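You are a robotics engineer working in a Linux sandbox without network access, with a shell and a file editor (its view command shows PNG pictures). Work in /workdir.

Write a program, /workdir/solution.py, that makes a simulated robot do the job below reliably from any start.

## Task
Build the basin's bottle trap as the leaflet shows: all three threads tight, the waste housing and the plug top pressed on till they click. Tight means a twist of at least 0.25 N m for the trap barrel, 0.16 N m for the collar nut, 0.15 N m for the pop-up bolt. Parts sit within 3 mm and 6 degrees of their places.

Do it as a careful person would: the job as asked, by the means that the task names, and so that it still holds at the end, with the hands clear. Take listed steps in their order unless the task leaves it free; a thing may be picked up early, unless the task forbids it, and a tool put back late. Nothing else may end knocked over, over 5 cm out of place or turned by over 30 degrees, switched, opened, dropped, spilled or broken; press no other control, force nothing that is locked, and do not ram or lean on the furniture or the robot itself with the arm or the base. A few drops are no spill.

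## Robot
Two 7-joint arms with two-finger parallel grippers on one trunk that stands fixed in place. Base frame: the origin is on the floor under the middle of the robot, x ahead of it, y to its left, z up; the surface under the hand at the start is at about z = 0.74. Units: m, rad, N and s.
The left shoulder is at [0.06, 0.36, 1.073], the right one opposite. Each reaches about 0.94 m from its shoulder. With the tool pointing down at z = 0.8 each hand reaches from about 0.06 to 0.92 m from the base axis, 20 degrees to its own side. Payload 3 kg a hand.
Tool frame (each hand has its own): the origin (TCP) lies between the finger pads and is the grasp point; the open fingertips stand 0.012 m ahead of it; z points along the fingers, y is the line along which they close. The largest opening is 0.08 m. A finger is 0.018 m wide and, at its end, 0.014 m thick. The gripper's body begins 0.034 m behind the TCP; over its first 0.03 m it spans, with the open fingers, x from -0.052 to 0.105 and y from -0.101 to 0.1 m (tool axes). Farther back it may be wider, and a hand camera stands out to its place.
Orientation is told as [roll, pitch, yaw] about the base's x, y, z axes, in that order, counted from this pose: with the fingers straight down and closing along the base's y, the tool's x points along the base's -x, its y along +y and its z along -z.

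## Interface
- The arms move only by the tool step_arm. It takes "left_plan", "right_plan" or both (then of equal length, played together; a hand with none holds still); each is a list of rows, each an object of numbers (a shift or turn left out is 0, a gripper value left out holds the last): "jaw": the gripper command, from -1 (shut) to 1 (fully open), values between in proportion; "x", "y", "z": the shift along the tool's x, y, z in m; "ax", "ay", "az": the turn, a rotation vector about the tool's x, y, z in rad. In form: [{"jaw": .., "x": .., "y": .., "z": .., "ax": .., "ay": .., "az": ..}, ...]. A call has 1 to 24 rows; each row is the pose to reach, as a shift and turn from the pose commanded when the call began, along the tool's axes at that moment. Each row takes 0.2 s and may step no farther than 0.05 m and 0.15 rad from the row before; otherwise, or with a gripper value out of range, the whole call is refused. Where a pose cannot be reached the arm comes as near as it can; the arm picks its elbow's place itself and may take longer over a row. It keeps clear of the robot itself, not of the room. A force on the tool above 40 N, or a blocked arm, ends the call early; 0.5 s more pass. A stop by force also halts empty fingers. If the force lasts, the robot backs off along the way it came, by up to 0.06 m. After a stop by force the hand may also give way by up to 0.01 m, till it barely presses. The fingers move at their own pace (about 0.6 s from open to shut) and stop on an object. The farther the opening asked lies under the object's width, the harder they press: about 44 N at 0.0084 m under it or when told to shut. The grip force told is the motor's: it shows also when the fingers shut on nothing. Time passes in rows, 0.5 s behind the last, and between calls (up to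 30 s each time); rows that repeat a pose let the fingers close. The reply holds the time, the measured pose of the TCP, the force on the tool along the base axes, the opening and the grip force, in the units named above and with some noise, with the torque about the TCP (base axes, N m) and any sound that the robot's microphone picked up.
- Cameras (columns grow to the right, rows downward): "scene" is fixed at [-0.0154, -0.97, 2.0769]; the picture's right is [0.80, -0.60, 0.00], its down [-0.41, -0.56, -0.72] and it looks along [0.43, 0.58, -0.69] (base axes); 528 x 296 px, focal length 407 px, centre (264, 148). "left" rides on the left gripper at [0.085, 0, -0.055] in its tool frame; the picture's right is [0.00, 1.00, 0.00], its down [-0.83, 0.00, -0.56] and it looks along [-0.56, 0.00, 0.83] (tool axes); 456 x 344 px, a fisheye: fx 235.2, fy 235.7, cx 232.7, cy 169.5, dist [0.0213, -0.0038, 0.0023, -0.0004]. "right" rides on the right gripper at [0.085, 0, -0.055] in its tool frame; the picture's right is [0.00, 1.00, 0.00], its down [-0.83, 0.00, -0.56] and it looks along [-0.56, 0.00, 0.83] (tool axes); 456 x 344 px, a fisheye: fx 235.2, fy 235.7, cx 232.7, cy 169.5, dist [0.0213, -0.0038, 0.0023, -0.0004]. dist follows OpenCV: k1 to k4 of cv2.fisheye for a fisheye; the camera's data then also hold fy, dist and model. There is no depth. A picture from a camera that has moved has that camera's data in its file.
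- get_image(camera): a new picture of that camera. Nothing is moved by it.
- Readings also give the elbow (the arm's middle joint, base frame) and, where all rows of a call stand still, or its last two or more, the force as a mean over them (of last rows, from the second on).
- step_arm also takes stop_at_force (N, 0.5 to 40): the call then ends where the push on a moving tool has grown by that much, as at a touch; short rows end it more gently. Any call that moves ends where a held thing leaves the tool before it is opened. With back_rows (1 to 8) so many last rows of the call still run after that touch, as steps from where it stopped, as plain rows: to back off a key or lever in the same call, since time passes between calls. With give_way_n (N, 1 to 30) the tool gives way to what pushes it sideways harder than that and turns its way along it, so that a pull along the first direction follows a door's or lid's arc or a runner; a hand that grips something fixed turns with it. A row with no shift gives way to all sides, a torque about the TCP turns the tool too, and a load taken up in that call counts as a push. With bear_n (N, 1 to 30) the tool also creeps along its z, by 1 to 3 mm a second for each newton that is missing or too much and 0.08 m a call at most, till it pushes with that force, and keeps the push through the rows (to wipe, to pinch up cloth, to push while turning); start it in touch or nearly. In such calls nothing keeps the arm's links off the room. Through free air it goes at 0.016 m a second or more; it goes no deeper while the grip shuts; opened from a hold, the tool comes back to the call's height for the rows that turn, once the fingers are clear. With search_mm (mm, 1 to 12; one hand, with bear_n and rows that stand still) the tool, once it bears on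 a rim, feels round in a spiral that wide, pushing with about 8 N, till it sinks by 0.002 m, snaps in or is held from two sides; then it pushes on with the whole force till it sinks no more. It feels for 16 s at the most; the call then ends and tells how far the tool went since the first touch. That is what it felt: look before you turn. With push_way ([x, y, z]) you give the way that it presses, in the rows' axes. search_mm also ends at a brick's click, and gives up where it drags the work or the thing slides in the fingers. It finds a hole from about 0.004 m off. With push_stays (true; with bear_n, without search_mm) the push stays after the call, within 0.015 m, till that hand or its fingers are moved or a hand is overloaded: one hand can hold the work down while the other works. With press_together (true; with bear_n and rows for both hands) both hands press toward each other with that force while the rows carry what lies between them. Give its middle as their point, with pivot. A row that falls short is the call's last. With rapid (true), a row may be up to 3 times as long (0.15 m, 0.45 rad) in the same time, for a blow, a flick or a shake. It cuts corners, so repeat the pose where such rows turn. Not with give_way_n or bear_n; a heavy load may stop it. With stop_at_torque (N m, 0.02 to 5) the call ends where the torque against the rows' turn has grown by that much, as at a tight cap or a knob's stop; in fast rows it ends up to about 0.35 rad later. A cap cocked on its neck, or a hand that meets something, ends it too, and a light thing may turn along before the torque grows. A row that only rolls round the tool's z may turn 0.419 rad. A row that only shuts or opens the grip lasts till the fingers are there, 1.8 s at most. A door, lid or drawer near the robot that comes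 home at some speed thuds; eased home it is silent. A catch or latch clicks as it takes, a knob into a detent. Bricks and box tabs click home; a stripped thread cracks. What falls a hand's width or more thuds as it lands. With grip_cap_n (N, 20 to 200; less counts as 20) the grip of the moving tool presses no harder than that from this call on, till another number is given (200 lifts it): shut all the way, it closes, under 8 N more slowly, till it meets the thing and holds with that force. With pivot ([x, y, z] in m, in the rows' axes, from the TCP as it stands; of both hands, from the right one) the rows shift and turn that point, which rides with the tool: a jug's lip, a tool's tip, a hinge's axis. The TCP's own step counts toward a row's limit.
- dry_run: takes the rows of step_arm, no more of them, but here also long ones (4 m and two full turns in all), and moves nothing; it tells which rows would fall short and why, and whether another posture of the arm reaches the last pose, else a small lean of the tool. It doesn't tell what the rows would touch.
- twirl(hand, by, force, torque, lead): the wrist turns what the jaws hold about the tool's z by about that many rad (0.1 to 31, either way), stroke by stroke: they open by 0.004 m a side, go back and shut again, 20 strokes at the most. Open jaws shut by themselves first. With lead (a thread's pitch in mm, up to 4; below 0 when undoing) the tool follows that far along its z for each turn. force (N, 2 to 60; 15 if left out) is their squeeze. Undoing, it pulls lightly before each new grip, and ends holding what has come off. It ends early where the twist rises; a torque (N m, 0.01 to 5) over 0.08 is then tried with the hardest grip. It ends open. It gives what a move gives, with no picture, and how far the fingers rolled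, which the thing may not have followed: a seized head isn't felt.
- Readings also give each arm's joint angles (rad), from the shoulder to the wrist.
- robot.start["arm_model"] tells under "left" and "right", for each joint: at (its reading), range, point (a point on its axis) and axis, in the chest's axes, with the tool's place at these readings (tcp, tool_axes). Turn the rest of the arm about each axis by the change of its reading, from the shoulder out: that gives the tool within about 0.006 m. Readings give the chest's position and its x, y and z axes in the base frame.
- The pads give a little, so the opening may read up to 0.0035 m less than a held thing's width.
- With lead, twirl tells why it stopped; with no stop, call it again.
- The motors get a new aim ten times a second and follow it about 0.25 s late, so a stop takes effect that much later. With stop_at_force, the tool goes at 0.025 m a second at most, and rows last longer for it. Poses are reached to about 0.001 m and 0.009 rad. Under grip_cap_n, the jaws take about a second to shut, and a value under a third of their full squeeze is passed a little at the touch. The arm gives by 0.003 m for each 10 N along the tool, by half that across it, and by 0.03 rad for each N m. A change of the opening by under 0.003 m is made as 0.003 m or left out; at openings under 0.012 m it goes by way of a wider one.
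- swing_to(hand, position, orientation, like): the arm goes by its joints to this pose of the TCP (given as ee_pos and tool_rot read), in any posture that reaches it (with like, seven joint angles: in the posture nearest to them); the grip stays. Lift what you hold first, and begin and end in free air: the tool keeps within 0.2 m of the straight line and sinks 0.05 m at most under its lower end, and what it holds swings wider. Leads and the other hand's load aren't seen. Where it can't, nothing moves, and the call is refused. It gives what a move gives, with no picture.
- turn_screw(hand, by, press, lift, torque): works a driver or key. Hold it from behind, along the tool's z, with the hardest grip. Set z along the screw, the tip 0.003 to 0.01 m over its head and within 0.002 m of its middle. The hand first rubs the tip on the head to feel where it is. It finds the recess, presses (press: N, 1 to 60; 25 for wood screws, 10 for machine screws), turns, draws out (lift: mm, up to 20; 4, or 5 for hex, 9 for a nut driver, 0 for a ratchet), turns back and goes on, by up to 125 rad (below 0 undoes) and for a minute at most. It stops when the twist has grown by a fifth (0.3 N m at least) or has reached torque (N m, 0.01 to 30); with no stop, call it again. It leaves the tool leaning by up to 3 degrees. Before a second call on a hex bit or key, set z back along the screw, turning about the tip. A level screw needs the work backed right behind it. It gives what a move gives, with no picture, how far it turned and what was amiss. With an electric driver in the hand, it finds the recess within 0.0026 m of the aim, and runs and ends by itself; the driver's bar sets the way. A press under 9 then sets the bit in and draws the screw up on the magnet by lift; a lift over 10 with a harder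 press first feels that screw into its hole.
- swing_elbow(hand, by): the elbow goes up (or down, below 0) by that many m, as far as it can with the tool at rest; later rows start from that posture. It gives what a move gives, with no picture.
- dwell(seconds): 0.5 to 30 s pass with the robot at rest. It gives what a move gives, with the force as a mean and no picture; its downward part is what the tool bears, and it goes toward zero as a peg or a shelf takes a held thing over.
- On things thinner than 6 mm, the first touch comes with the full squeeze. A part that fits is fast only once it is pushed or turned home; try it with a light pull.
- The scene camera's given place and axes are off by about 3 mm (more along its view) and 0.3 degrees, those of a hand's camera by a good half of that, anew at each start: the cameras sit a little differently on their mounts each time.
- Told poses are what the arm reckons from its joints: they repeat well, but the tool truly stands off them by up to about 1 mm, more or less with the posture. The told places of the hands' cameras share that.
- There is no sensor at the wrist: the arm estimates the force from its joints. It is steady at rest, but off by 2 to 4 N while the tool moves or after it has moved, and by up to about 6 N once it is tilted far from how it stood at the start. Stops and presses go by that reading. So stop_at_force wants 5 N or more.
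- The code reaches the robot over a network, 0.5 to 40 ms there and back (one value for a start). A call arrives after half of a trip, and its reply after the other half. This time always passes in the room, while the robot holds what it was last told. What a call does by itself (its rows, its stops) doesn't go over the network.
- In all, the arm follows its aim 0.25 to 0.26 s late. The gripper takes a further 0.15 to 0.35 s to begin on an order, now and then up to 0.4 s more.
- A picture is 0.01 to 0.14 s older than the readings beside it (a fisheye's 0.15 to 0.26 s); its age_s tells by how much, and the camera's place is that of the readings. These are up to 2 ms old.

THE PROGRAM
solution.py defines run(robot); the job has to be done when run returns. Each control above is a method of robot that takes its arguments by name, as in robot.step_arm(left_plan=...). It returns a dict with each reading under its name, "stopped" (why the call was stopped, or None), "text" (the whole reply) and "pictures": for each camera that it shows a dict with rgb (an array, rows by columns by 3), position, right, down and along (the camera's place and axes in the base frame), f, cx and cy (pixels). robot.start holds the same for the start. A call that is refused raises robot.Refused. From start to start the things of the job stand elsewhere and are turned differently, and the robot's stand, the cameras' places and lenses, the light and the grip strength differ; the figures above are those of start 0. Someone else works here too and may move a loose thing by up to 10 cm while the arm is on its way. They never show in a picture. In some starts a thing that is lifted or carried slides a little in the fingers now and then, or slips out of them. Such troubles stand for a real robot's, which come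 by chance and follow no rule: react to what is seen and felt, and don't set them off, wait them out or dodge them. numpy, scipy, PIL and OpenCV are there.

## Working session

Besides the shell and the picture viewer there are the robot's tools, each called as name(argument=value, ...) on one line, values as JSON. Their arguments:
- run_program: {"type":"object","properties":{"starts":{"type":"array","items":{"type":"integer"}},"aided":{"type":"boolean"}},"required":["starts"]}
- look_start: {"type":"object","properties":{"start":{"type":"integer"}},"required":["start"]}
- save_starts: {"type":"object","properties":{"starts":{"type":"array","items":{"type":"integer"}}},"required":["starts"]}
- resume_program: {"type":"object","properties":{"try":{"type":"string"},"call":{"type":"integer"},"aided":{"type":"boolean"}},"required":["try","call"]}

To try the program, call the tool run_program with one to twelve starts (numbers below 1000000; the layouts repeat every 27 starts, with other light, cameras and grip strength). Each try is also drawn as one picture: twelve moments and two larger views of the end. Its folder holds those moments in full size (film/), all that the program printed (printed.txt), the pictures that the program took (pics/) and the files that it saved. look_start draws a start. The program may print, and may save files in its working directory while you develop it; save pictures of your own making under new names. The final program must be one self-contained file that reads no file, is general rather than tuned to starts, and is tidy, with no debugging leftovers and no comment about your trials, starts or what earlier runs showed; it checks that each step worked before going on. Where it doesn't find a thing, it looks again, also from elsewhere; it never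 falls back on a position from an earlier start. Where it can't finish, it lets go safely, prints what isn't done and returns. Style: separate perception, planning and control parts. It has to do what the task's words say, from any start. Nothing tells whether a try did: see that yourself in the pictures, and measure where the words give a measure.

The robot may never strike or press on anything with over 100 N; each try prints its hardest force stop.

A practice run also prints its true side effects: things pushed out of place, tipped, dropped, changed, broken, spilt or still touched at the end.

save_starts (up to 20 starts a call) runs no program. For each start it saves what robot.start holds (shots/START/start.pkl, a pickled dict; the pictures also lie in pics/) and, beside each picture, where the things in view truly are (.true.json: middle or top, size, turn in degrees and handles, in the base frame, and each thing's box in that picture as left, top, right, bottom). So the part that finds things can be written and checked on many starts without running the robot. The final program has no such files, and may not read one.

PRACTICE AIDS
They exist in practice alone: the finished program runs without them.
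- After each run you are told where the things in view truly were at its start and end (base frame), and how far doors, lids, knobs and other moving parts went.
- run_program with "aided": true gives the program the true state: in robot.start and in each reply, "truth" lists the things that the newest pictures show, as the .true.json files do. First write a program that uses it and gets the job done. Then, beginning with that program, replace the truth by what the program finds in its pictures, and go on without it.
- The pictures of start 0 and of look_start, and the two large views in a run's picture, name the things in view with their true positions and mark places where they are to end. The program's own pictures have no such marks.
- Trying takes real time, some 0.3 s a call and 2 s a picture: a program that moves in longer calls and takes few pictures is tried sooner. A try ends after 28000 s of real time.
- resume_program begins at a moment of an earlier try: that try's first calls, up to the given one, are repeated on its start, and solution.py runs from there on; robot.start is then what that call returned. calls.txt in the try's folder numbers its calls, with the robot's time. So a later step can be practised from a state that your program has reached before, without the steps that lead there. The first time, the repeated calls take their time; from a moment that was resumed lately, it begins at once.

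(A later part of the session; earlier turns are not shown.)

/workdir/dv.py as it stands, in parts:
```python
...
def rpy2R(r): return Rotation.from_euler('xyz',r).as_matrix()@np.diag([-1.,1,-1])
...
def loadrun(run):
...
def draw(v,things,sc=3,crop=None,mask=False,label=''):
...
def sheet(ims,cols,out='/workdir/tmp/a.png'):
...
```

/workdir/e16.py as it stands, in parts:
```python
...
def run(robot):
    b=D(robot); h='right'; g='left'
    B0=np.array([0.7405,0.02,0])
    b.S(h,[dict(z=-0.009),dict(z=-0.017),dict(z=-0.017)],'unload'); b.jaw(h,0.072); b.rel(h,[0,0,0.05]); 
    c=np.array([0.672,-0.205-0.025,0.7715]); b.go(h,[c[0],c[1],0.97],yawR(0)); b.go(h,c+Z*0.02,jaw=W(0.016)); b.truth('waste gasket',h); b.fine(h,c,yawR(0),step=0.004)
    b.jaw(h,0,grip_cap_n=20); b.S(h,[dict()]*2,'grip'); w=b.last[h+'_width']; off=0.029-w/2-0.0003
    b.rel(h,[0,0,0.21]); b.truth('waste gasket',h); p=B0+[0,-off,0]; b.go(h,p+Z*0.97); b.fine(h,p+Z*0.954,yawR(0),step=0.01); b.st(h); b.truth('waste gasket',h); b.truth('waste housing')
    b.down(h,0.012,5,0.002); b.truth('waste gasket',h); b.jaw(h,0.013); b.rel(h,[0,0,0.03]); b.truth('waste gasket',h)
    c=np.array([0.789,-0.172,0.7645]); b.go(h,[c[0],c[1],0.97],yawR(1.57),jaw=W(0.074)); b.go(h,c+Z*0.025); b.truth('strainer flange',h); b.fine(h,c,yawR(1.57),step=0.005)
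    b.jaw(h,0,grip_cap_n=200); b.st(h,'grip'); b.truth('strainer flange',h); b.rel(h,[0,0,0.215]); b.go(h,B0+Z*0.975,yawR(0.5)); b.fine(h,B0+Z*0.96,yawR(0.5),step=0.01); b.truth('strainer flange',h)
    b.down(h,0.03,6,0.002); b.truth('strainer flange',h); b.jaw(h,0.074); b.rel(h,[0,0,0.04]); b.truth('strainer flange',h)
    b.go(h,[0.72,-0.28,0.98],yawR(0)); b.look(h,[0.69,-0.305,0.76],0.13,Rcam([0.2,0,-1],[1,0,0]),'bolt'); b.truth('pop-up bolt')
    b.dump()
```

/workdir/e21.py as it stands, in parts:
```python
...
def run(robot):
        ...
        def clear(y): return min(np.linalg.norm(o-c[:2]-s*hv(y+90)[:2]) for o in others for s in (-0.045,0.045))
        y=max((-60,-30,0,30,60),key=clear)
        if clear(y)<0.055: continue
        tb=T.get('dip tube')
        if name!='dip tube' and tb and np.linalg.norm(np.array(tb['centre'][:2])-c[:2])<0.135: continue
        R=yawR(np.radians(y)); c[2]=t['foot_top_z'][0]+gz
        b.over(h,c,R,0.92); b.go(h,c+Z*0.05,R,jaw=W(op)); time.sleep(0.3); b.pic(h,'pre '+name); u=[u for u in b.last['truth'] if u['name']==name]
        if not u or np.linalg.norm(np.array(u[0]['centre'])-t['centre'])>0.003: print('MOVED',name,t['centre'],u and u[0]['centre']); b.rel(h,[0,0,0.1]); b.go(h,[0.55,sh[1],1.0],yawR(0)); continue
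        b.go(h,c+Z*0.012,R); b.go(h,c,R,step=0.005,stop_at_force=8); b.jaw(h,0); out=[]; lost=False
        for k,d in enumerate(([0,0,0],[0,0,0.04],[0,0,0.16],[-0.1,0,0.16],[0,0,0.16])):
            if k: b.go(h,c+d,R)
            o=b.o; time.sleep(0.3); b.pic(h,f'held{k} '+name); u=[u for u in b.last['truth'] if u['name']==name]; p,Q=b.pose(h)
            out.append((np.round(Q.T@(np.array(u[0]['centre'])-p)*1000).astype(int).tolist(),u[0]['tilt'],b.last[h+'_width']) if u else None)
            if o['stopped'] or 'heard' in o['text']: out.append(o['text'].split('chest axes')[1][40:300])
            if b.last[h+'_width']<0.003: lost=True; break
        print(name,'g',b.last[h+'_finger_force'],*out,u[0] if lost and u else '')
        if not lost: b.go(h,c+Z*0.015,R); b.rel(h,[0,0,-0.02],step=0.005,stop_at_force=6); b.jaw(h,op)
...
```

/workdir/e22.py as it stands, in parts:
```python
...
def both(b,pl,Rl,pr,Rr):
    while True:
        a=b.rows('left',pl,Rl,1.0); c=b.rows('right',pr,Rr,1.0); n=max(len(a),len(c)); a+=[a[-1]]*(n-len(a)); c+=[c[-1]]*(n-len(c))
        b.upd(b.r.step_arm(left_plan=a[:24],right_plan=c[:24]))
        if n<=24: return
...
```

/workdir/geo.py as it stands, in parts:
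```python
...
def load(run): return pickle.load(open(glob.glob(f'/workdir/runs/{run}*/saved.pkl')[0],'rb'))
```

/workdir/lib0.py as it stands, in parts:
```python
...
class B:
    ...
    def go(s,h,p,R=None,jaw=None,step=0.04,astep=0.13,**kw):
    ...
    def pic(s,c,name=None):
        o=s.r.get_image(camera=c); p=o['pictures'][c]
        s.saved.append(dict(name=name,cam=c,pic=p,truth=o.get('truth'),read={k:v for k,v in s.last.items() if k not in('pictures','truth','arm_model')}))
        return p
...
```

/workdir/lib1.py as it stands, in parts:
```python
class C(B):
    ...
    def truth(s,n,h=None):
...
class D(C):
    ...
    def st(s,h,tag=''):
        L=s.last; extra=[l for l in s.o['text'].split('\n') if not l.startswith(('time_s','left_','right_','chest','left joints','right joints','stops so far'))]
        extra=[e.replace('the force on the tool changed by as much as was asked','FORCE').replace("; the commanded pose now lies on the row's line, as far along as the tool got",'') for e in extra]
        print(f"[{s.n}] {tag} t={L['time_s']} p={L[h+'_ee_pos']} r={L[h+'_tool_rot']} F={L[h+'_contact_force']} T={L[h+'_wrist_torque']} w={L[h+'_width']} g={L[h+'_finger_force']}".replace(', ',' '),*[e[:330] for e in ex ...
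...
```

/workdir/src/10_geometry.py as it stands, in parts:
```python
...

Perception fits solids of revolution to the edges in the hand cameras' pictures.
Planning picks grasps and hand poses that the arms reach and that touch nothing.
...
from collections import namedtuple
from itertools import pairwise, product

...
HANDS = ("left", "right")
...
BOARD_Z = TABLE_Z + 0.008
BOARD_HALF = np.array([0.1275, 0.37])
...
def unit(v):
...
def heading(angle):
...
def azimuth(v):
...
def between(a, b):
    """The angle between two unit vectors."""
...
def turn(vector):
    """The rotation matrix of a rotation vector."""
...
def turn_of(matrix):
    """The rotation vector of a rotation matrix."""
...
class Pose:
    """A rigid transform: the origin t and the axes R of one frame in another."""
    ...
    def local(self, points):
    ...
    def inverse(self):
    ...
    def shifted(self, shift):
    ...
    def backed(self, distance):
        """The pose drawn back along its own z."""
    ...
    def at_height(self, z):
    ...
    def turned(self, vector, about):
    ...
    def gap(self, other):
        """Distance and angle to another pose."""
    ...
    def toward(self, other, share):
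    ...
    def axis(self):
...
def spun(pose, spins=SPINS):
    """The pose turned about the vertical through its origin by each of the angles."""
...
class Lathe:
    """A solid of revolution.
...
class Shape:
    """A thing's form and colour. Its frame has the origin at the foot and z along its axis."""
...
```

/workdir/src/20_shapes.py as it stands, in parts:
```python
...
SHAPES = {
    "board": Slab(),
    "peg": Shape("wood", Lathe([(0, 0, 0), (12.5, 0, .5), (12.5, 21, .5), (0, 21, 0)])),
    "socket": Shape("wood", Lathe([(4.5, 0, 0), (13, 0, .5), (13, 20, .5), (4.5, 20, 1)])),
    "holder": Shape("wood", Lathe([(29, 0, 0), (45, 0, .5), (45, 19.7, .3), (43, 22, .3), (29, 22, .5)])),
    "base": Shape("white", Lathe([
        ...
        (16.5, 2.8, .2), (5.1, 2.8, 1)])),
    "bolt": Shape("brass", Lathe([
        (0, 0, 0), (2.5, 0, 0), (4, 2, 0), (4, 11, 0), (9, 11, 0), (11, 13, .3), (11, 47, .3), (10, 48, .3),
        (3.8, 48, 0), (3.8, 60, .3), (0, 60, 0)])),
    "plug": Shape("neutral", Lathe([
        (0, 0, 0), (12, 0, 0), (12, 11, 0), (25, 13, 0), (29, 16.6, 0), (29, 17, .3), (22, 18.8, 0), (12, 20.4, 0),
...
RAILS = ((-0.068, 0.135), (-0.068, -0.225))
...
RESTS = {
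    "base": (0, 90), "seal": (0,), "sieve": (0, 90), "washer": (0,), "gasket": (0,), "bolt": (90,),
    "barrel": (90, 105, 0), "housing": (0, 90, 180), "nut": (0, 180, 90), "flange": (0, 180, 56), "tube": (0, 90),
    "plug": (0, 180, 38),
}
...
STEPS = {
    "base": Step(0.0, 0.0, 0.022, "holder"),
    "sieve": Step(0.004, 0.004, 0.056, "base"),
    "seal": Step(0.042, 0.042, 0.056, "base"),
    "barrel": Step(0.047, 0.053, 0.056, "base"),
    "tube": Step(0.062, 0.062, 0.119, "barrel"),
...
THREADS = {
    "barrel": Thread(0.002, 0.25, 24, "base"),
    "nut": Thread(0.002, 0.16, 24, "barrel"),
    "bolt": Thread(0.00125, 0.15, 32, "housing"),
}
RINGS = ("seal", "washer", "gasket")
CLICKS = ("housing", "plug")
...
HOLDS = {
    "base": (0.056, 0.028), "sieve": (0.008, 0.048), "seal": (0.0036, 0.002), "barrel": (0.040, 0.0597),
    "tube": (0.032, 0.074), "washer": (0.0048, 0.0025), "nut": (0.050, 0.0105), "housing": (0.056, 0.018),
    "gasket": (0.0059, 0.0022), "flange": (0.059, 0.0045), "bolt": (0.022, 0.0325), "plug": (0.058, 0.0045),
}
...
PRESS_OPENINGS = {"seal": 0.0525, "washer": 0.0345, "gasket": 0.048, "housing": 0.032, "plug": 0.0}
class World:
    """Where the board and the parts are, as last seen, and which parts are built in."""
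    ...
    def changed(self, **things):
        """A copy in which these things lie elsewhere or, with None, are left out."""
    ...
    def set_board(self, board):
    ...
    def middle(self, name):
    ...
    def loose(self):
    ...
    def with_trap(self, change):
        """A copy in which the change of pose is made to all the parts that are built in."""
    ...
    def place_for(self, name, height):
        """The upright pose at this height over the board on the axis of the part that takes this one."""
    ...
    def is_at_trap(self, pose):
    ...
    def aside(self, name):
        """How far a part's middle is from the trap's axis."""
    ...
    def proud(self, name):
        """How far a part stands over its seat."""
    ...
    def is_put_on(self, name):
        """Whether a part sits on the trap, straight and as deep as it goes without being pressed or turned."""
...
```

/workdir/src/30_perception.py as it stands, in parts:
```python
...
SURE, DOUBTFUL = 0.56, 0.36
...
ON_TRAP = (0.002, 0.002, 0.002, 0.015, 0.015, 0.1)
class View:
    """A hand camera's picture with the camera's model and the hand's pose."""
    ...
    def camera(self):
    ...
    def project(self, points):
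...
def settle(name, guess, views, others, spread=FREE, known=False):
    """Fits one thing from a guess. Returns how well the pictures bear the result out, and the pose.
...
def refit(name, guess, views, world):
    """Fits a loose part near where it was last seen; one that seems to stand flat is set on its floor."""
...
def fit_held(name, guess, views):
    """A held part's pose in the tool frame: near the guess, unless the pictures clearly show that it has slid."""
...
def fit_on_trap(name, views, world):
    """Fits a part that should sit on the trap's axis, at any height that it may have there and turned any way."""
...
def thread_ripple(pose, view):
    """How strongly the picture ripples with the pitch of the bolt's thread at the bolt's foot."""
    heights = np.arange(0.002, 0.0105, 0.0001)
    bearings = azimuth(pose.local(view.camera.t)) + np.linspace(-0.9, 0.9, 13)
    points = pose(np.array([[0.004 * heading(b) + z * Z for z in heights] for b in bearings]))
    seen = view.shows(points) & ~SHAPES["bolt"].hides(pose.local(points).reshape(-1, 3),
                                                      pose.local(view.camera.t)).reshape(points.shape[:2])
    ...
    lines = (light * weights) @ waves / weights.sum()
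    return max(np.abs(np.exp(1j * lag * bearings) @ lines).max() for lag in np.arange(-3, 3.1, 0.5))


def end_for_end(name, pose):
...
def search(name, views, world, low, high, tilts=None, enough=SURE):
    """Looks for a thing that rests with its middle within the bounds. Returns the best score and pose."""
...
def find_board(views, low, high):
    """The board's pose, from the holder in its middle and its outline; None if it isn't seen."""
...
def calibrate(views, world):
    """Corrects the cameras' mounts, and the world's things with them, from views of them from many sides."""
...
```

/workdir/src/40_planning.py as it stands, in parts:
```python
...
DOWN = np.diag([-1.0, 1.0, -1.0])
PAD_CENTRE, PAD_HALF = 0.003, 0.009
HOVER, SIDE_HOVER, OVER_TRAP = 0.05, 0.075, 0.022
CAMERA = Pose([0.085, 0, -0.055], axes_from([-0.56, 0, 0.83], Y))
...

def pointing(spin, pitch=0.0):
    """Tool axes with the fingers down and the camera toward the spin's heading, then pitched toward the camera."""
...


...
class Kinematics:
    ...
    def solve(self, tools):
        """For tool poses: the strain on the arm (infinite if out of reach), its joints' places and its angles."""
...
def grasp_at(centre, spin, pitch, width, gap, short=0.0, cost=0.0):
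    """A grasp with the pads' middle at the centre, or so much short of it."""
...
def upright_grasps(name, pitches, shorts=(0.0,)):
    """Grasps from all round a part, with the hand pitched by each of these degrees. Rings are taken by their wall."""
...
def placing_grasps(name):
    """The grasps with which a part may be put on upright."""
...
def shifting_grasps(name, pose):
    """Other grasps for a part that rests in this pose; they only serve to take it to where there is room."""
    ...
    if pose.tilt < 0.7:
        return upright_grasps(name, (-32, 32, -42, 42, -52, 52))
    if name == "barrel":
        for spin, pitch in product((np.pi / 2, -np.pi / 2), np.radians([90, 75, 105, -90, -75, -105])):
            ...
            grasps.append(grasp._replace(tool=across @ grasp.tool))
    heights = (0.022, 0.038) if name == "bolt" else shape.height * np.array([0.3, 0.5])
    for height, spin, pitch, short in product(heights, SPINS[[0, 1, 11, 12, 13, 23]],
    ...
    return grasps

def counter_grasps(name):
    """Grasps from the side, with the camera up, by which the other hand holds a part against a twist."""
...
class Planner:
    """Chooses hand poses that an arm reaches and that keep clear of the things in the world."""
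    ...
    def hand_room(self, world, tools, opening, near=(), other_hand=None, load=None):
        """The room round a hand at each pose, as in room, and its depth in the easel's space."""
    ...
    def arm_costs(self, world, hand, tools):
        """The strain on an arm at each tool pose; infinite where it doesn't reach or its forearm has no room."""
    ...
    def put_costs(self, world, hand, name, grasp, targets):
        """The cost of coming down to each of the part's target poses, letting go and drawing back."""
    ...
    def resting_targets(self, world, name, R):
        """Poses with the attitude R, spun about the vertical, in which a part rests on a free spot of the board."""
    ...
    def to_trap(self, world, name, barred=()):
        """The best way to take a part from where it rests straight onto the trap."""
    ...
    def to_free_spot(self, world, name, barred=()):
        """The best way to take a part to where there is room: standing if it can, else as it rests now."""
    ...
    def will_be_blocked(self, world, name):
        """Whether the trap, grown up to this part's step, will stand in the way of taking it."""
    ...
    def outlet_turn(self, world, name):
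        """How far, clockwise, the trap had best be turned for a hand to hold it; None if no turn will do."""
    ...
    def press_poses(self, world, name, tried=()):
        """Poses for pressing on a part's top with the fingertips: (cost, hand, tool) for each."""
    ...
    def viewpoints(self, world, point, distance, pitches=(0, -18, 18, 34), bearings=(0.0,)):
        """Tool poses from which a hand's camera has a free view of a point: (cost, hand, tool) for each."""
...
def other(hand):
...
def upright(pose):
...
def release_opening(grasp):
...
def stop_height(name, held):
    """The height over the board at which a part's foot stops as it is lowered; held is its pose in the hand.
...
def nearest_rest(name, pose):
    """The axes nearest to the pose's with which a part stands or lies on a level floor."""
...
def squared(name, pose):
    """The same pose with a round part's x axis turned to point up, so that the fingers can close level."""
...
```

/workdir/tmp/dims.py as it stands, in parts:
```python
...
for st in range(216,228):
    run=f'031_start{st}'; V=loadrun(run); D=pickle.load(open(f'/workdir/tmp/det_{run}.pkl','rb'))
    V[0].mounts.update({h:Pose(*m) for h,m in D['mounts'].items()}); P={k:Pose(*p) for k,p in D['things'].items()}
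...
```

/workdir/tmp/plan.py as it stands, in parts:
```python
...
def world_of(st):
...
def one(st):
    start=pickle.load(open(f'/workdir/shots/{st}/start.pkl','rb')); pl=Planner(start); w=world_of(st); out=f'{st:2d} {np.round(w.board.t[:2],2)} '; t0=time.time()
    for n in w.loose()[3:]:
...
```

View /workdir/tmp/a.png

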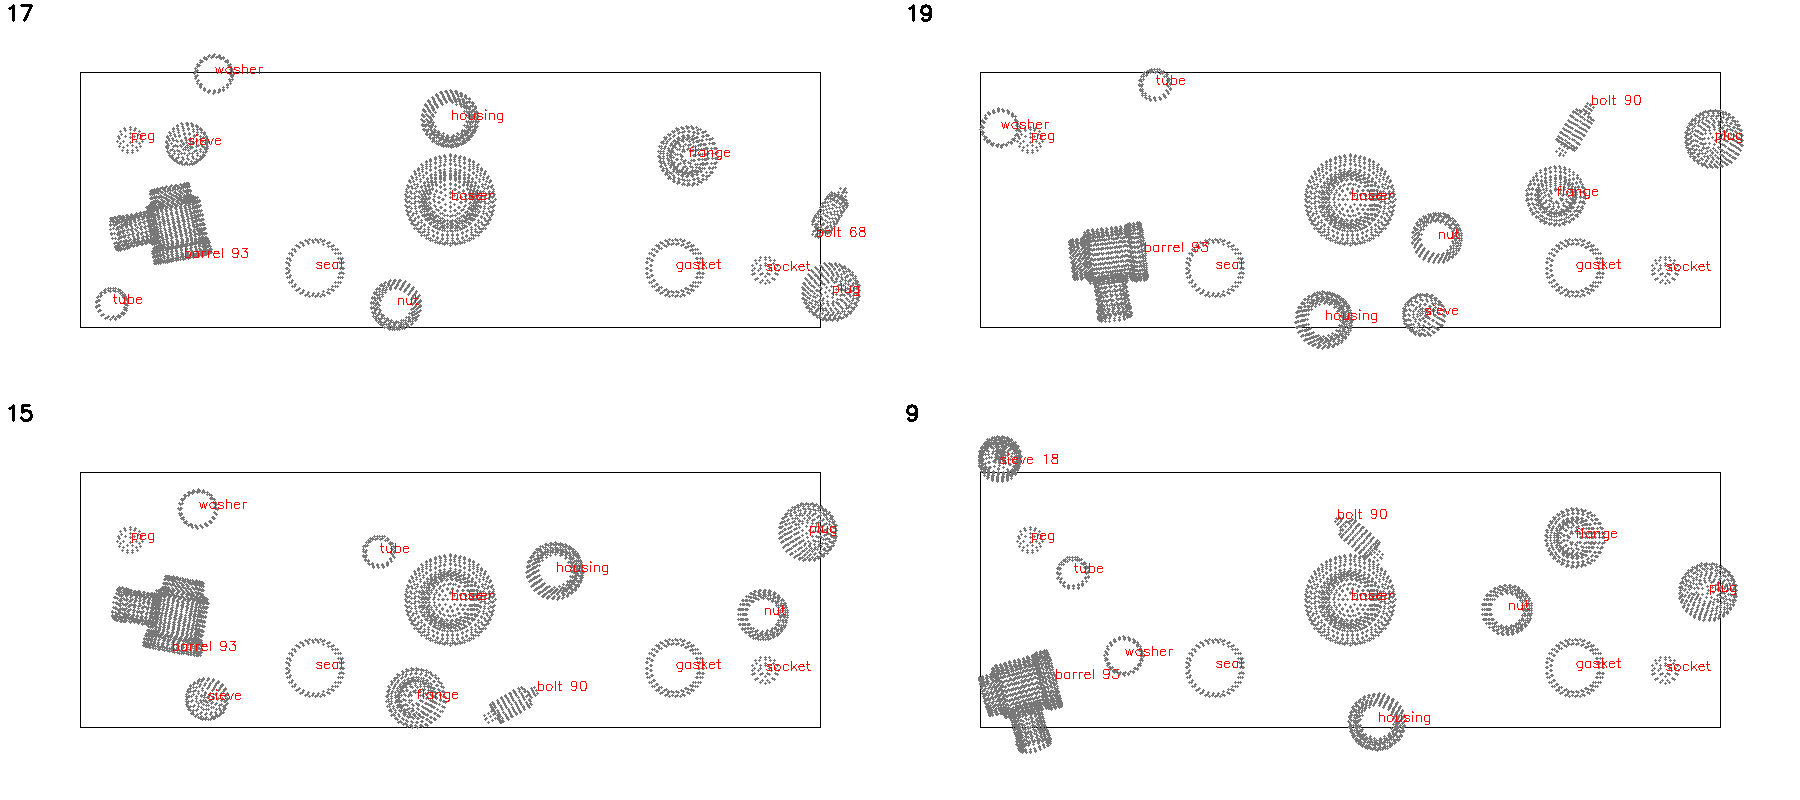

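```bash
cd /workdir && python - <<'E'
s=open('src/40_planning.py').read()
s=s.replace('''        return upright_grasps(name, (-32, 32, -42, 42, -52, 52))
''','''        grasps = upright_grasps(name, (-22, 22, -32, 32, -42, 42, -52, 52))
        higher = {"housing": 0.01, "tube": 0.01, "nut": 0.004}.get(name)
        return grasps + [g._replace(tool=g.tool.shifted(higher * Z), cost=g.cost + 0.5) for g in grasps if higher]
''')
old=s[s.index("    heights = (0.022, 0.038) if name"):s.index("def counter_grasps")]
new='''    places = [(shape.height * share, 2 * shape.radius, 0.0) for share in (0.35, 0.5, 0.65)]
    if name == "bolt":
        places += [(0.013, 0.022, 1.5), (0.046, 0.022, 1.5), (0.001, 0.008, 3.0), (0.059, 0.008, 3.0)]
    for (height, width, cost), spin, pitch, short in product(
            places, SPINS[[0, 1, 2, 10, 11, 12, 13, 14, 22, 23]],
            np.radians([90, 70, 110, 52, 128, -90, -70, -110, -52, -128]), (0, 0.004)):
        grasps.append(grasp_at(height * Z, spin, pitch, width, 0.0045, short, cost + 100 * short))
    return grasps


'''
s=s.replace(old,new)
open('src/40_planning.py','w').write(s)
E
time python tmp/plan.py 9 17 8 4 15 0
```

```text
 9 [ 0.74 -0.03] bolt:CANT | [r4.3/0.5 l-75 0.065 1.8/2.8] [r4.3/0.5 l-75  2.1/1.0] bolt:CANT bolt:NONE [r4.3/0.5 l-75  1.6/4.2] t29
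17 [ 0.79 -0.03] hous>r-32/4.2 | [r4.3/1.6 l-90 0.065 1.2/5.4] wash>l32/3.7 [r4.3/1.6 l-75  1.8/2.3] [r2.4/2.1 l-90  1.0/5.2] t37
 8 [ 0.74 -0.03] hous>r-8/0.5 bolt>r-105/3.9 | [r4.3/0.5 l-75 0.065 1.8/2.8] [r4.3/0.5 l-75  2.1/1.0] [r4.3/0.5 l-75  1.6/4.2] t28
 4 [ 0.74 -0.03] | [r4.3/0.5 r75 0.065 1.8/3.0] [r4.3/0.5 l-75  2.1/1.0] bolt>r128/4.5 [r4.3/0.5 l-75  1.6/4.3] t26
15 [ 0.79 -0.03] tube>l-26/0.8 bolt>r90/2.0 | barr:l90/5.8 [r4.3/1.6 l-60 0.11 0.7/8.2] [r4.3/1.6 l-75  1.8/2.3] [r2.4/2.1 l-90  1.0/5.2] t32
 0 [0.74 0.07] | barr>l-90/3.1 [l4.3/0.5 r75 0.065 1.8/2.9] [l4.3/0.5 r90  1.8/1.5] bolt:r90/5.4 [l4.3/0.5 r75  1.6/4.4] t32
real	1m34.874s
user	2m56.060s
sys	0m5.922s
```

```bash
cd /workdir && cat > tmp/p3.py <<'E'
import sys; sys.path.insert(0,'/workdir/tmp')
from plan import *
np.set_printoptions(precision=4,suppress=True,linewidth=200)
for st,n in((9,'bolt'),):
    start=pickle.load(open(f'/workdir/shots/{st}/start.pkl','rb')); pl=Planner(start); w=world_of(st)
    P=w.things[n]; print(n,w.middle(n),P.axis)
    G=shifting_grasps(n,P)+placing_grasps(n); T=[P@g.tool for g in G]; R=[]
    for g,t in zip(G,T):
        if t.axis[2]<-0.55:
            a,b,e=pl.hand_room(w.changed(**{n:None}),[t],g.opening); R.append((min(a[0],b[0]),a[0],b[0],e[0],g.width,g.tool.t[2],np.degrees(between(t.axis,-Z)),np.degrees(azimuth(t.axis)),np.degrees(azimuth(t.R[:,0])),t))
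    R.sort(key=lambda r:-r[0]); R=R[:400]
    S=[pl.arm_costs(w,h,[r[-1] for r in R]) for h in HANDS]
    k=0
    for r,a,b in zip(R,*S):
        if min(a,b)<99 and k<10: print(np.array(r[:-1]),a,b); k+=1
E
python tmp/p3.py; python - <<'E'
import sys; sys.path.insert(0,'/workdir')
from dv import *
V=loadrun('031_start225'); D=pickle.load(open('/workdir/tmp/det_031_start225.pkl','rb')); th={k:Pose(*v) for k,v in D['things'].items()}
for h in HANDS: V[0].mounts[h]=Pose(*D['mounts'][h])
sheet([draw(v,{k:th[k] for k in('bolt','holder')},3,(th['bolt'].t,110)) for v in V if v.name=='close pop-up bolt' or v.name=='close bolt'],2)
E
```

```text
bolt [ 0.8012 -0.0394  0.759 ] [-0.6657 -0.7462 -0.0003]
[  -0.0011    0.0022   -0.0011    0.0056    0.008     0.0034   20.0196   48.2664 -131.7336] inf 0.35635016804023134
[  -0.0025   -0.0015   -0.0025    0.0077    0.008     0.002    20.0196   48.2664 -131.7336] inf 0.49394172982814144
[-0.005  -0.0033 -0.005   0.      0.008   0.0034 24.8302 12.8743 53.6486] 2.642742040296902 1.384478039830015
[  -0.005    -0.0033   -0.005     0.        0.008     0.0034   24.8302   12.8743 -126.3514] 2.783062911686357 0.00032051732969158873
[ -0.0051   0.001   -0.0051   0.       0.06     0.03    15.     -41.6606 -41.7388] inf 1.4507194404510368
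[ -0.0051   0.001   -0.0051   0.       0.06     0.03    15.     -41.6606 138.2612] inf 1.426903353248832
[  -0.0051    0.0022   -0.0051    0.        0.022     0.0154   20.0196   48.2664 -131.7336] inf 0.02619159549864037
[  -0.0051   -0.0051   -0.005     0.0121    0.022     0.0154   24.8302   83.6586 -137.1157] inf 1.3855729828062993
[  -0.0051   -0.0051   -0.005     0.0067    0.022     0.0234   24.8302   83.6586 -137.1157] inf 0.5816545507512246
[ -0.006    0.001   -0.006    0.       0.06     0.03    30.     -41.6997 138.2551] 0.012604927278984615 0.372535317952582
```

View /workdir/tmp/a.png

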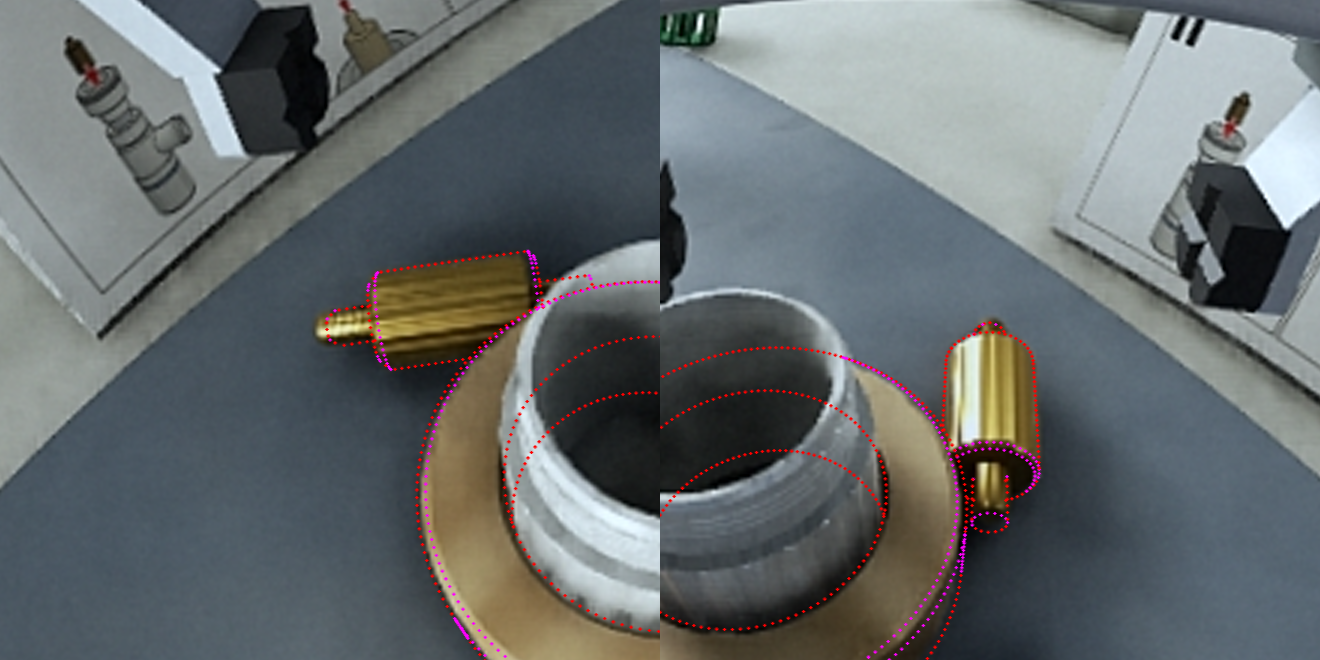

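```bash
cd /workdir && cat > tmp/bolt.py <<'E'
import sys; sys.path.insert(0,'/workdir')
from dv import *
ims=[]
for st in range(216,228):
    V=loadrun(f'031_start{st}'); D=pickle.load(open(f'/workdir/tmp/det_031_start{st}.pkl','rb')); P=Pose(*D['things']['bolt'])
    for h in HANDS: V[0].mounts[h]=Pose(*D['mounts'][h])
    C=[v for v in V if v.name.startswith('close') and 'bolt' in v.name]
    if not C: continue
    T=[v.truth['bolt'] for v in V if 'bolt' in v.truth][0]
    if P.axis@T.axis<0: P=end_for_end('bolt',squared('bolt',P))
    s,P=settle('bolt',P,C,[]); P=squared('bolt',P)
    v=min(C,key=lambda v:abs(unit(v.camera.t-P(0.03*Z))@P.axis))
    e=unit(P.local(v.camera.t)*(1,1,0)); side=np.cross(Z,e)
    zz,yy=np.meshgrid(np.arange(-0.006,0.066,0.000125),np.arange(-0.014,0.014,0.000125))
    pts=P(zz[...,None]*Z+yy[...,None]*side); im=cv2.remap(np.ascontiguousarray(v.rgb),v.project(pts).astype(np.float32),None,cv2.INTER_CUBIC)
    for z in range(0,61,10): cv2.line(im,(int((z+6)*8),0),(int((z+6)*8),25),(255,0,0),1)
    for r in(-4,4): cv2.line(im,(0,int((r+14)*8)),(30,int((r+14)*8)),(255,0,0),1); cv2.line(im,(546,int((r+14)*8)),(576,int((r+14)*8)),(255,0,0),1)
    a=[thread_ripple(P,v),thread_ripple(end_for_end('bolt',P),v)]
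    cv2.putText(im,f'{st} {np.round(a,2)} d{np.linalg.norm(v.camera.t-P.t):.2f} e{np.degrees(np.arcsin(unit(v.camera.t-P(0.03*Z))@P.axis)):.0f}',(4,215),0,0.55,(255,255,0),2); ims.append(im)
sheet(ims,3)
E
python tmp/bolt.py
```

```text
(no output)
```

View /workdir/tmp/a.png

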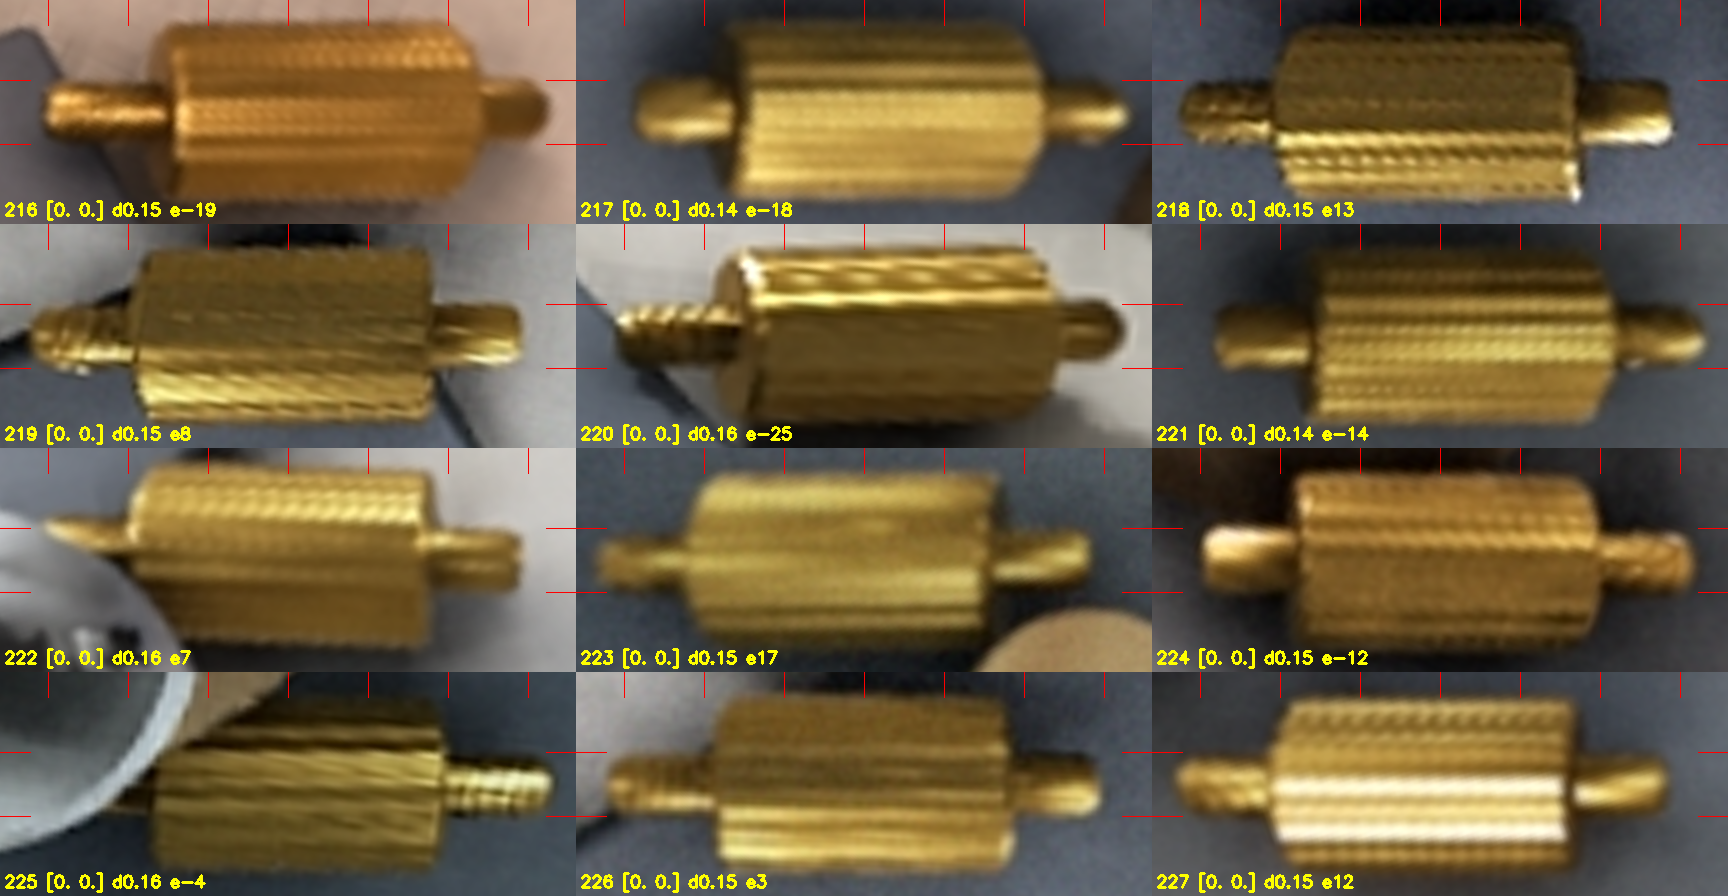

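```bash
cd /workdir && python - <<'E'
s=open('src/20_shapes.py').read()
old=s[s.index('    "bolt": Shape('):s.index('    "plug": Shape(')]
new='''    "bolt": Shape("brass", Lathe([
        (0, 0, 0), (2.7, 0, .3), (3.8, 1.5, 0), (3.8, 12, 0), (10, 12, .3), (11, 13, .3), (11, 47.5, .3),
        (10, 48.5, .3), (3.7, 48.5, 0), (3.7, 59, 0), (2.9, 60, .3), (0, 60, 0)])),
'''
s=s.replace(old,new); open('src/20_shapes.py','w').write(s)
s=open('src/40_planning.py').read()
old=s[s.index("    places = [(shape.height * share"):s.index("def counter_grasps")]
new='''    places = [(shape.height * share, 2 * shape.radius, 0.0) for share in (0.35, 0.5, 0.65)]
    if name == "bolt":
        places += [(0.013, 0.022, 1.5), (0.047, 0.022, 1.5), (0.0, 0.008, 3.0), (0.06, 0.008, 3.0)]
    spins = np.radians([roll + side for roll in (0, 12, -12, 24, -24) for side in (0, 180)])
    pitches = np.radians([side * pitch for pitch in (90, 77, 103, 64, 116, 51, 129) for side in (-1, 1)])
    for (height, width, cost), spin, pitch, short in product(places, spins, pitches, (0, 0.004, 0.0075)):
        grasps.append(grasp_at(height * Z, spin, pitch, width, 0.0045 - short / 5, short, cost + 200 * short))
    return grasps


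'''
s=s.replace(old,new); open('src/40_planning.py','w').write(s)
s=open('src/30_perception.py').read()
s=s.replace("    return max(np.abs(np.exp(1j * lag * bearings) @ lines).max() for","    return 100 * max(np.abs(np.exp(1j * lag * bearings) @ lines).max() for")
open('src/30_perception.py','w').write(s)
E
cat > src/50_control.py <<'E'


# ======================================================================
# Control
# ======================================================================

ROWS, ROW_SHIFT, ROW_TURN, ROW_ROLL = 24, 0.04, 0.13, 0.4
TOUCH, FIRM_SQUEEZE, RING_SQUEEZE = 7.0, 200, 20
PARKED = {"left": Pose([0.52, 0.45, 1.0], DOWN), "right": Pose([0.52, -0.45, 1.0], DOWN)}


class Setback(Exception):
    """A move or a check went wrong; the step starts anew from what is then seen."""


def row_of(pose):
    """A shift and a turn as six numbers."""
    return np.r_[pose.t, turn_of(pose.R)]


def plan_of(rows):
    return [dict(zip(("x", "y", "z", "ax", "ay", "az"), map(float, row))) for row in rows]


def paced(path, step):
    """Poses one row apart along a path, gathering speed at its start and losing it toward its end."""
    gaps = np.array([a.gap(b) for a, b in pairwise(path)])
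    marks = np.r_[0, np.cumsum((gaps / (step, ROW_TURN)).max(axis=1) + 1e-9)]
    speeds = np.zeros(0)
    while speeds.sum() < marks[-1]:
        k = np.arange(len(speeds) + 1)
        speeds = np.minimum(np.minimum(0.4 * (k + 1), 0.15 * (k[::-1] + 1) ** 1.4 + 0.0015 / step), 1)
    places = np.interp(np.cumsum(speeds) / speeds.sum() * marks[-1], marks, np.arange(len(path)))
    firsts = np.minimum(places.astype(int), len(path) - 2)
    return [path[i].toward(path[i + 1], place - i) for i, place in zip(firsts, places)]


class Rig:
    """The robot's controls and readings, in terms of poses."""

    def __init__(self, robot):
        self.robot, self.readings, self.clicks = robot, dict(robot.start), 0
        self.mounts = {hand: Pose() for hand in HANDS}

    def call(self, control, **arguments):
        try:
            reply = getattr(self.robot, control)(**arguments)
        except self.robot.Refused as refusal:
            raise Setback(f"{control} was refused: {refusal}") from refusal
        self.readings.update(reply)
        self.clicks += "heard" in reply["text"] and any(word in reply["text"] for word in ("snap", "click"))
        return reply

    def pose(self, hand):
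        R = Rotation.from_euler("xyz", self.readings[f"{hand}_tool_rot"]).as_matrix() @ DOWN
        return Pose(self.readings[f"{hand}_ee_pos"], R)

    def width(self, hand):
        return self.readings[f"{hand}_width"]

    def force(self, hand):
        return np.array(self.readings[f"{hand}_contact_force"])

    def moment(self, hand, point):
        """The moment on a hand about the vertical through a point."""
        lever = self.pose(hand).t - point
        return self.readings[f"{hand}_wrist_torque"][2] + np.cross(lever, self.force(hand))[2]

    def look(self, hand):
        time.sleep(0.3)
        picture = self.call("get_image", camera=hand)["pictures"][hand]
        return View(picture, hand, self.pose(hand), self.width(hand), self.mounts)

    def step(self, hand, rows, stop_at_force=None):
        """Plays rows from the pose last commanded. Returns whether the touch that was asked for ended them."""
        guard = {"stop_at_force": stop_at_force} if stop_at_force else {}
        stopped = self.call("step_arm", **{f"{hand}_plan": plan_of(rows)}, **guard)["stopped"]
        if stopped and not (stop_at_force and "as was asked" in stopped):
            raise Setback(stopped)
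        return bool(stopped)

    def follow(self, hand, poses, stop_at_force=None):
        """Takes the tool through poses one row apart. Returns whether a touch ended the way."""
        while poses:
            back = self.pose(hand).inverse()
            rows = np.array([row_of(back @ pose) for pose in poses[:ROWS]])
            leaps = np.linalg.norm(np.diff(rows[:, 3:], axis=0), axis=1) > 0.148
            count = leaps.argmax() + 1 if leaps.any() else len(rows)
            if self.step(hand, rows[:count], stop_at_force):
                return True
            distance, angle = self.pose(hand).gap(poses[count - 1])
            if distance > 0.007 or angle > 0.05:
                raise Setback(f"the {hand} arm fell short of its aim")
            poses = poses[count:]
        return False

    def move(self, hand, goal, step=ROW_SHIFT / 2, stop_at_force=None):
        return self.follow(hand, paced([self.pose(hand), goal], step), stop_at_force)

    def trim(self, hand, goal):
        """Corrects what a move has left over."""
        for _ in range(3):
            distance, angle = self.pose(hand).gap(goal)
            if distance < 0.0004 and angle < 0.006:
                return
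            self.move(hand, goal)

    def feel(self, hand, goal, step=0.004, force=TOUCH):
        """Moves slowly toward the goal till something stops the hand twice. Returns how far short it stands."""
        short = np.inf
        for _ in range(5):
            touched = self.move(hand, goal, step, force)
            before, short = short, self.pose(hand).gap(goal)[0]
            if not touched or short > before - 0.001:
                break
        return short

    def reaches(self, hand, poses):
        """Whether the arm can follow these poses from where it stands."""
        back = self.pose(hand).inverse()
        picks = np.unique(np.linspace(0, len(poses) - 1, ROWS).round().astype(int))
        reply = self.call("dry_run", **{f"{hand}_plan": plan_of([row_of(back @ poses[i]) for i in picks])})
        return "fall short" not in reply["text"]

    def push(self, hand, depth):
        """Lowers the hand's aim, whatever holds the hand back."""
        down = -self.pose(hand).R[2]
        self.step(hand, [np.r_[down * depth * share, 0, 0, 0] for share in (0.5, 1, 1)])

    def swivel(self, hand, angle, sink=0.0):
        """Turns the hand's aim clockwise about the vertical through its pads, and lowers it on the way."""
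        down = -self.pose(hand).R[2]
        axis, stride = (Z, ROW_ROLL) if down[2] > 0.9995 else (down, ROW_TURN)
        calls = int(abs(angle) / stride / (ROWS - 3)) + 1
        count = int(abs(angle) / stride / calls + 0.7) + 1
        shares = np.cumsum([0.5] + [1] * (count - 1) + [0.5]) / count / calls
        rows = [np.r_[axis * sink * s + PAD_CENTRE * (Z - turn(axis * angle * s) @ Z), axis * angle * s] for s in shares]
        for _ in range(calls):
            self.step(hand, rows)

    def set_jaws(self, hand, opening, squeeze=None):
        cap = {"grip_cap_n": squeeze} if squeeze else {}
        self.call("step_arm", **{f"{hand}_plan": [{"jaw": float(np.clip(opening / 0.04 - 1, -1, 1))}]}, **cap)

    def grip(self, hand, width, squeeze=FIRM_SQUEEZE):
        """Shuts the fingers and checks that they hold something of this width."""
        for _ in range(2):
            self.set_jaws(hand, 0.0, squeeze)
            if self.width(hand) < width + 0.002:
                break
        if not self.holds(hand, width):
            raise Setback(f"the {hand} hand has shut to {self.width(hand):.4f} m, not to {width:.4f} m")

    def holds(self, hand, width):
        return max(width - 0.0045, 0.0018) < self.width(hand) < width + 0.003

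    def swing(self, hand, goal, joints):
        angles = Rotation.from_matrix(goal.R @ DOWN).as_euler("xyz")
        self.call("swing_to", hand=hand, position=goal.t.tolist(), orientation=angles.tolist(), like=joints.tolist())


# What a hand has taken: the part, how the hand holds it now, and how it rested before.
Load = namedtuple("Load", "name grasp rested")
# Places round the aim at which a part is tried when it lands on a rim.
TRIALS = [np.zeros(3)] + [radius * heading(k * np.pi / 3 + twist)
                          for radius, twist in ((0.0013, 0), (0.0026, np.pi / 6)) for k in (0, 3, 1, 4, 2, 5)]


class Hands:
    """Moves of the hands among the things: travelling, taking, putting, pressing and turning."""

    def __init__(self, rig, planner, world):
        self.rig, self.planner, self.world = rig, planner, world
        self.loads, self.at_work = dict.fromkeys(HANDS), dict.fromkeys(HANDS, True)

    def travel(self, hand, goal, opening=None, near=(), alone=True):
        """Takes a hand through the air to a pose; unless told otherwise, the other hand first leaves the board."""
        rig, load = self.rig, self.loads[hand]
        if alone and self.at_work[other(hand)]:
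            self.park(other(hand))
        if opening is not None and abs(rig.width(hand) - opening) > 0.002:
            rig.set_jaws(hand, opening)
        if not self._take_route(hand, goal, near):
            if goal is PARKED[hand] or not self.at_work[hand]:
                raise Setback(f"the {hand} hand has no free way")
            self.park(hand)
            self.travel(hand, goal, opening, near, alone)
        self.at_work[hand] = True
        if load and not rig.holds(hand, load.grasp.width):
            raise Setback(f"the {load.name} is no longer held")

    def _take_route(self, hand, goal, near):
        rig, load, world, skin = self.rig, self.loads[hand], self.world, None
        if load:
            world, skin = world.changed(**{load.name: None}), load.grasp.tool.local(SHAPES[load.name].skin[::3])
        beside = (rig.pose(other(hand)), rig.width(other(hand)))
        routes = self.planner.routes(world, hand, rig.pose(hand), goal, rig.width(hand), skin, near, beside)
        for legs in islice(routes, 10):
            starts = [rig.pose(hand)] + [leg[-1] for leg in legs]
            poses = [pose for start, leg in zip(starts, legs) for pose in paced([start, *leg], ROW_SHIFT)]
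            if rig.reaches(hand, poses):
                rig.follow(hand, poses)
                return True
        return False

    def park(self, hand):
        """Takes a hand off the board and brings its arm back to an easy posture."""
        rig, goal = self.rig, PARKED[hand]
        if not self._take_route(hand, goal, ()):
            pose = rig.pose(hand)
            inward = 0.06 * unit((self.planner.arms[hand].shoulder - pose.t) * (1, 1, 0))
            ways = [pose.shifted(shift).at_height(max(pose.t[2], z))
                    for z in (1.08, 1.03) for shift in (2 * inward, inward, 0 * Z)]
            if not any(self._take_route(hand, way, ()) for way in ways):
                raise Setback(f"the {hand} hand has no free way off the board")
        easy = self.planner.arms[hand].solve([goal])[2][0]
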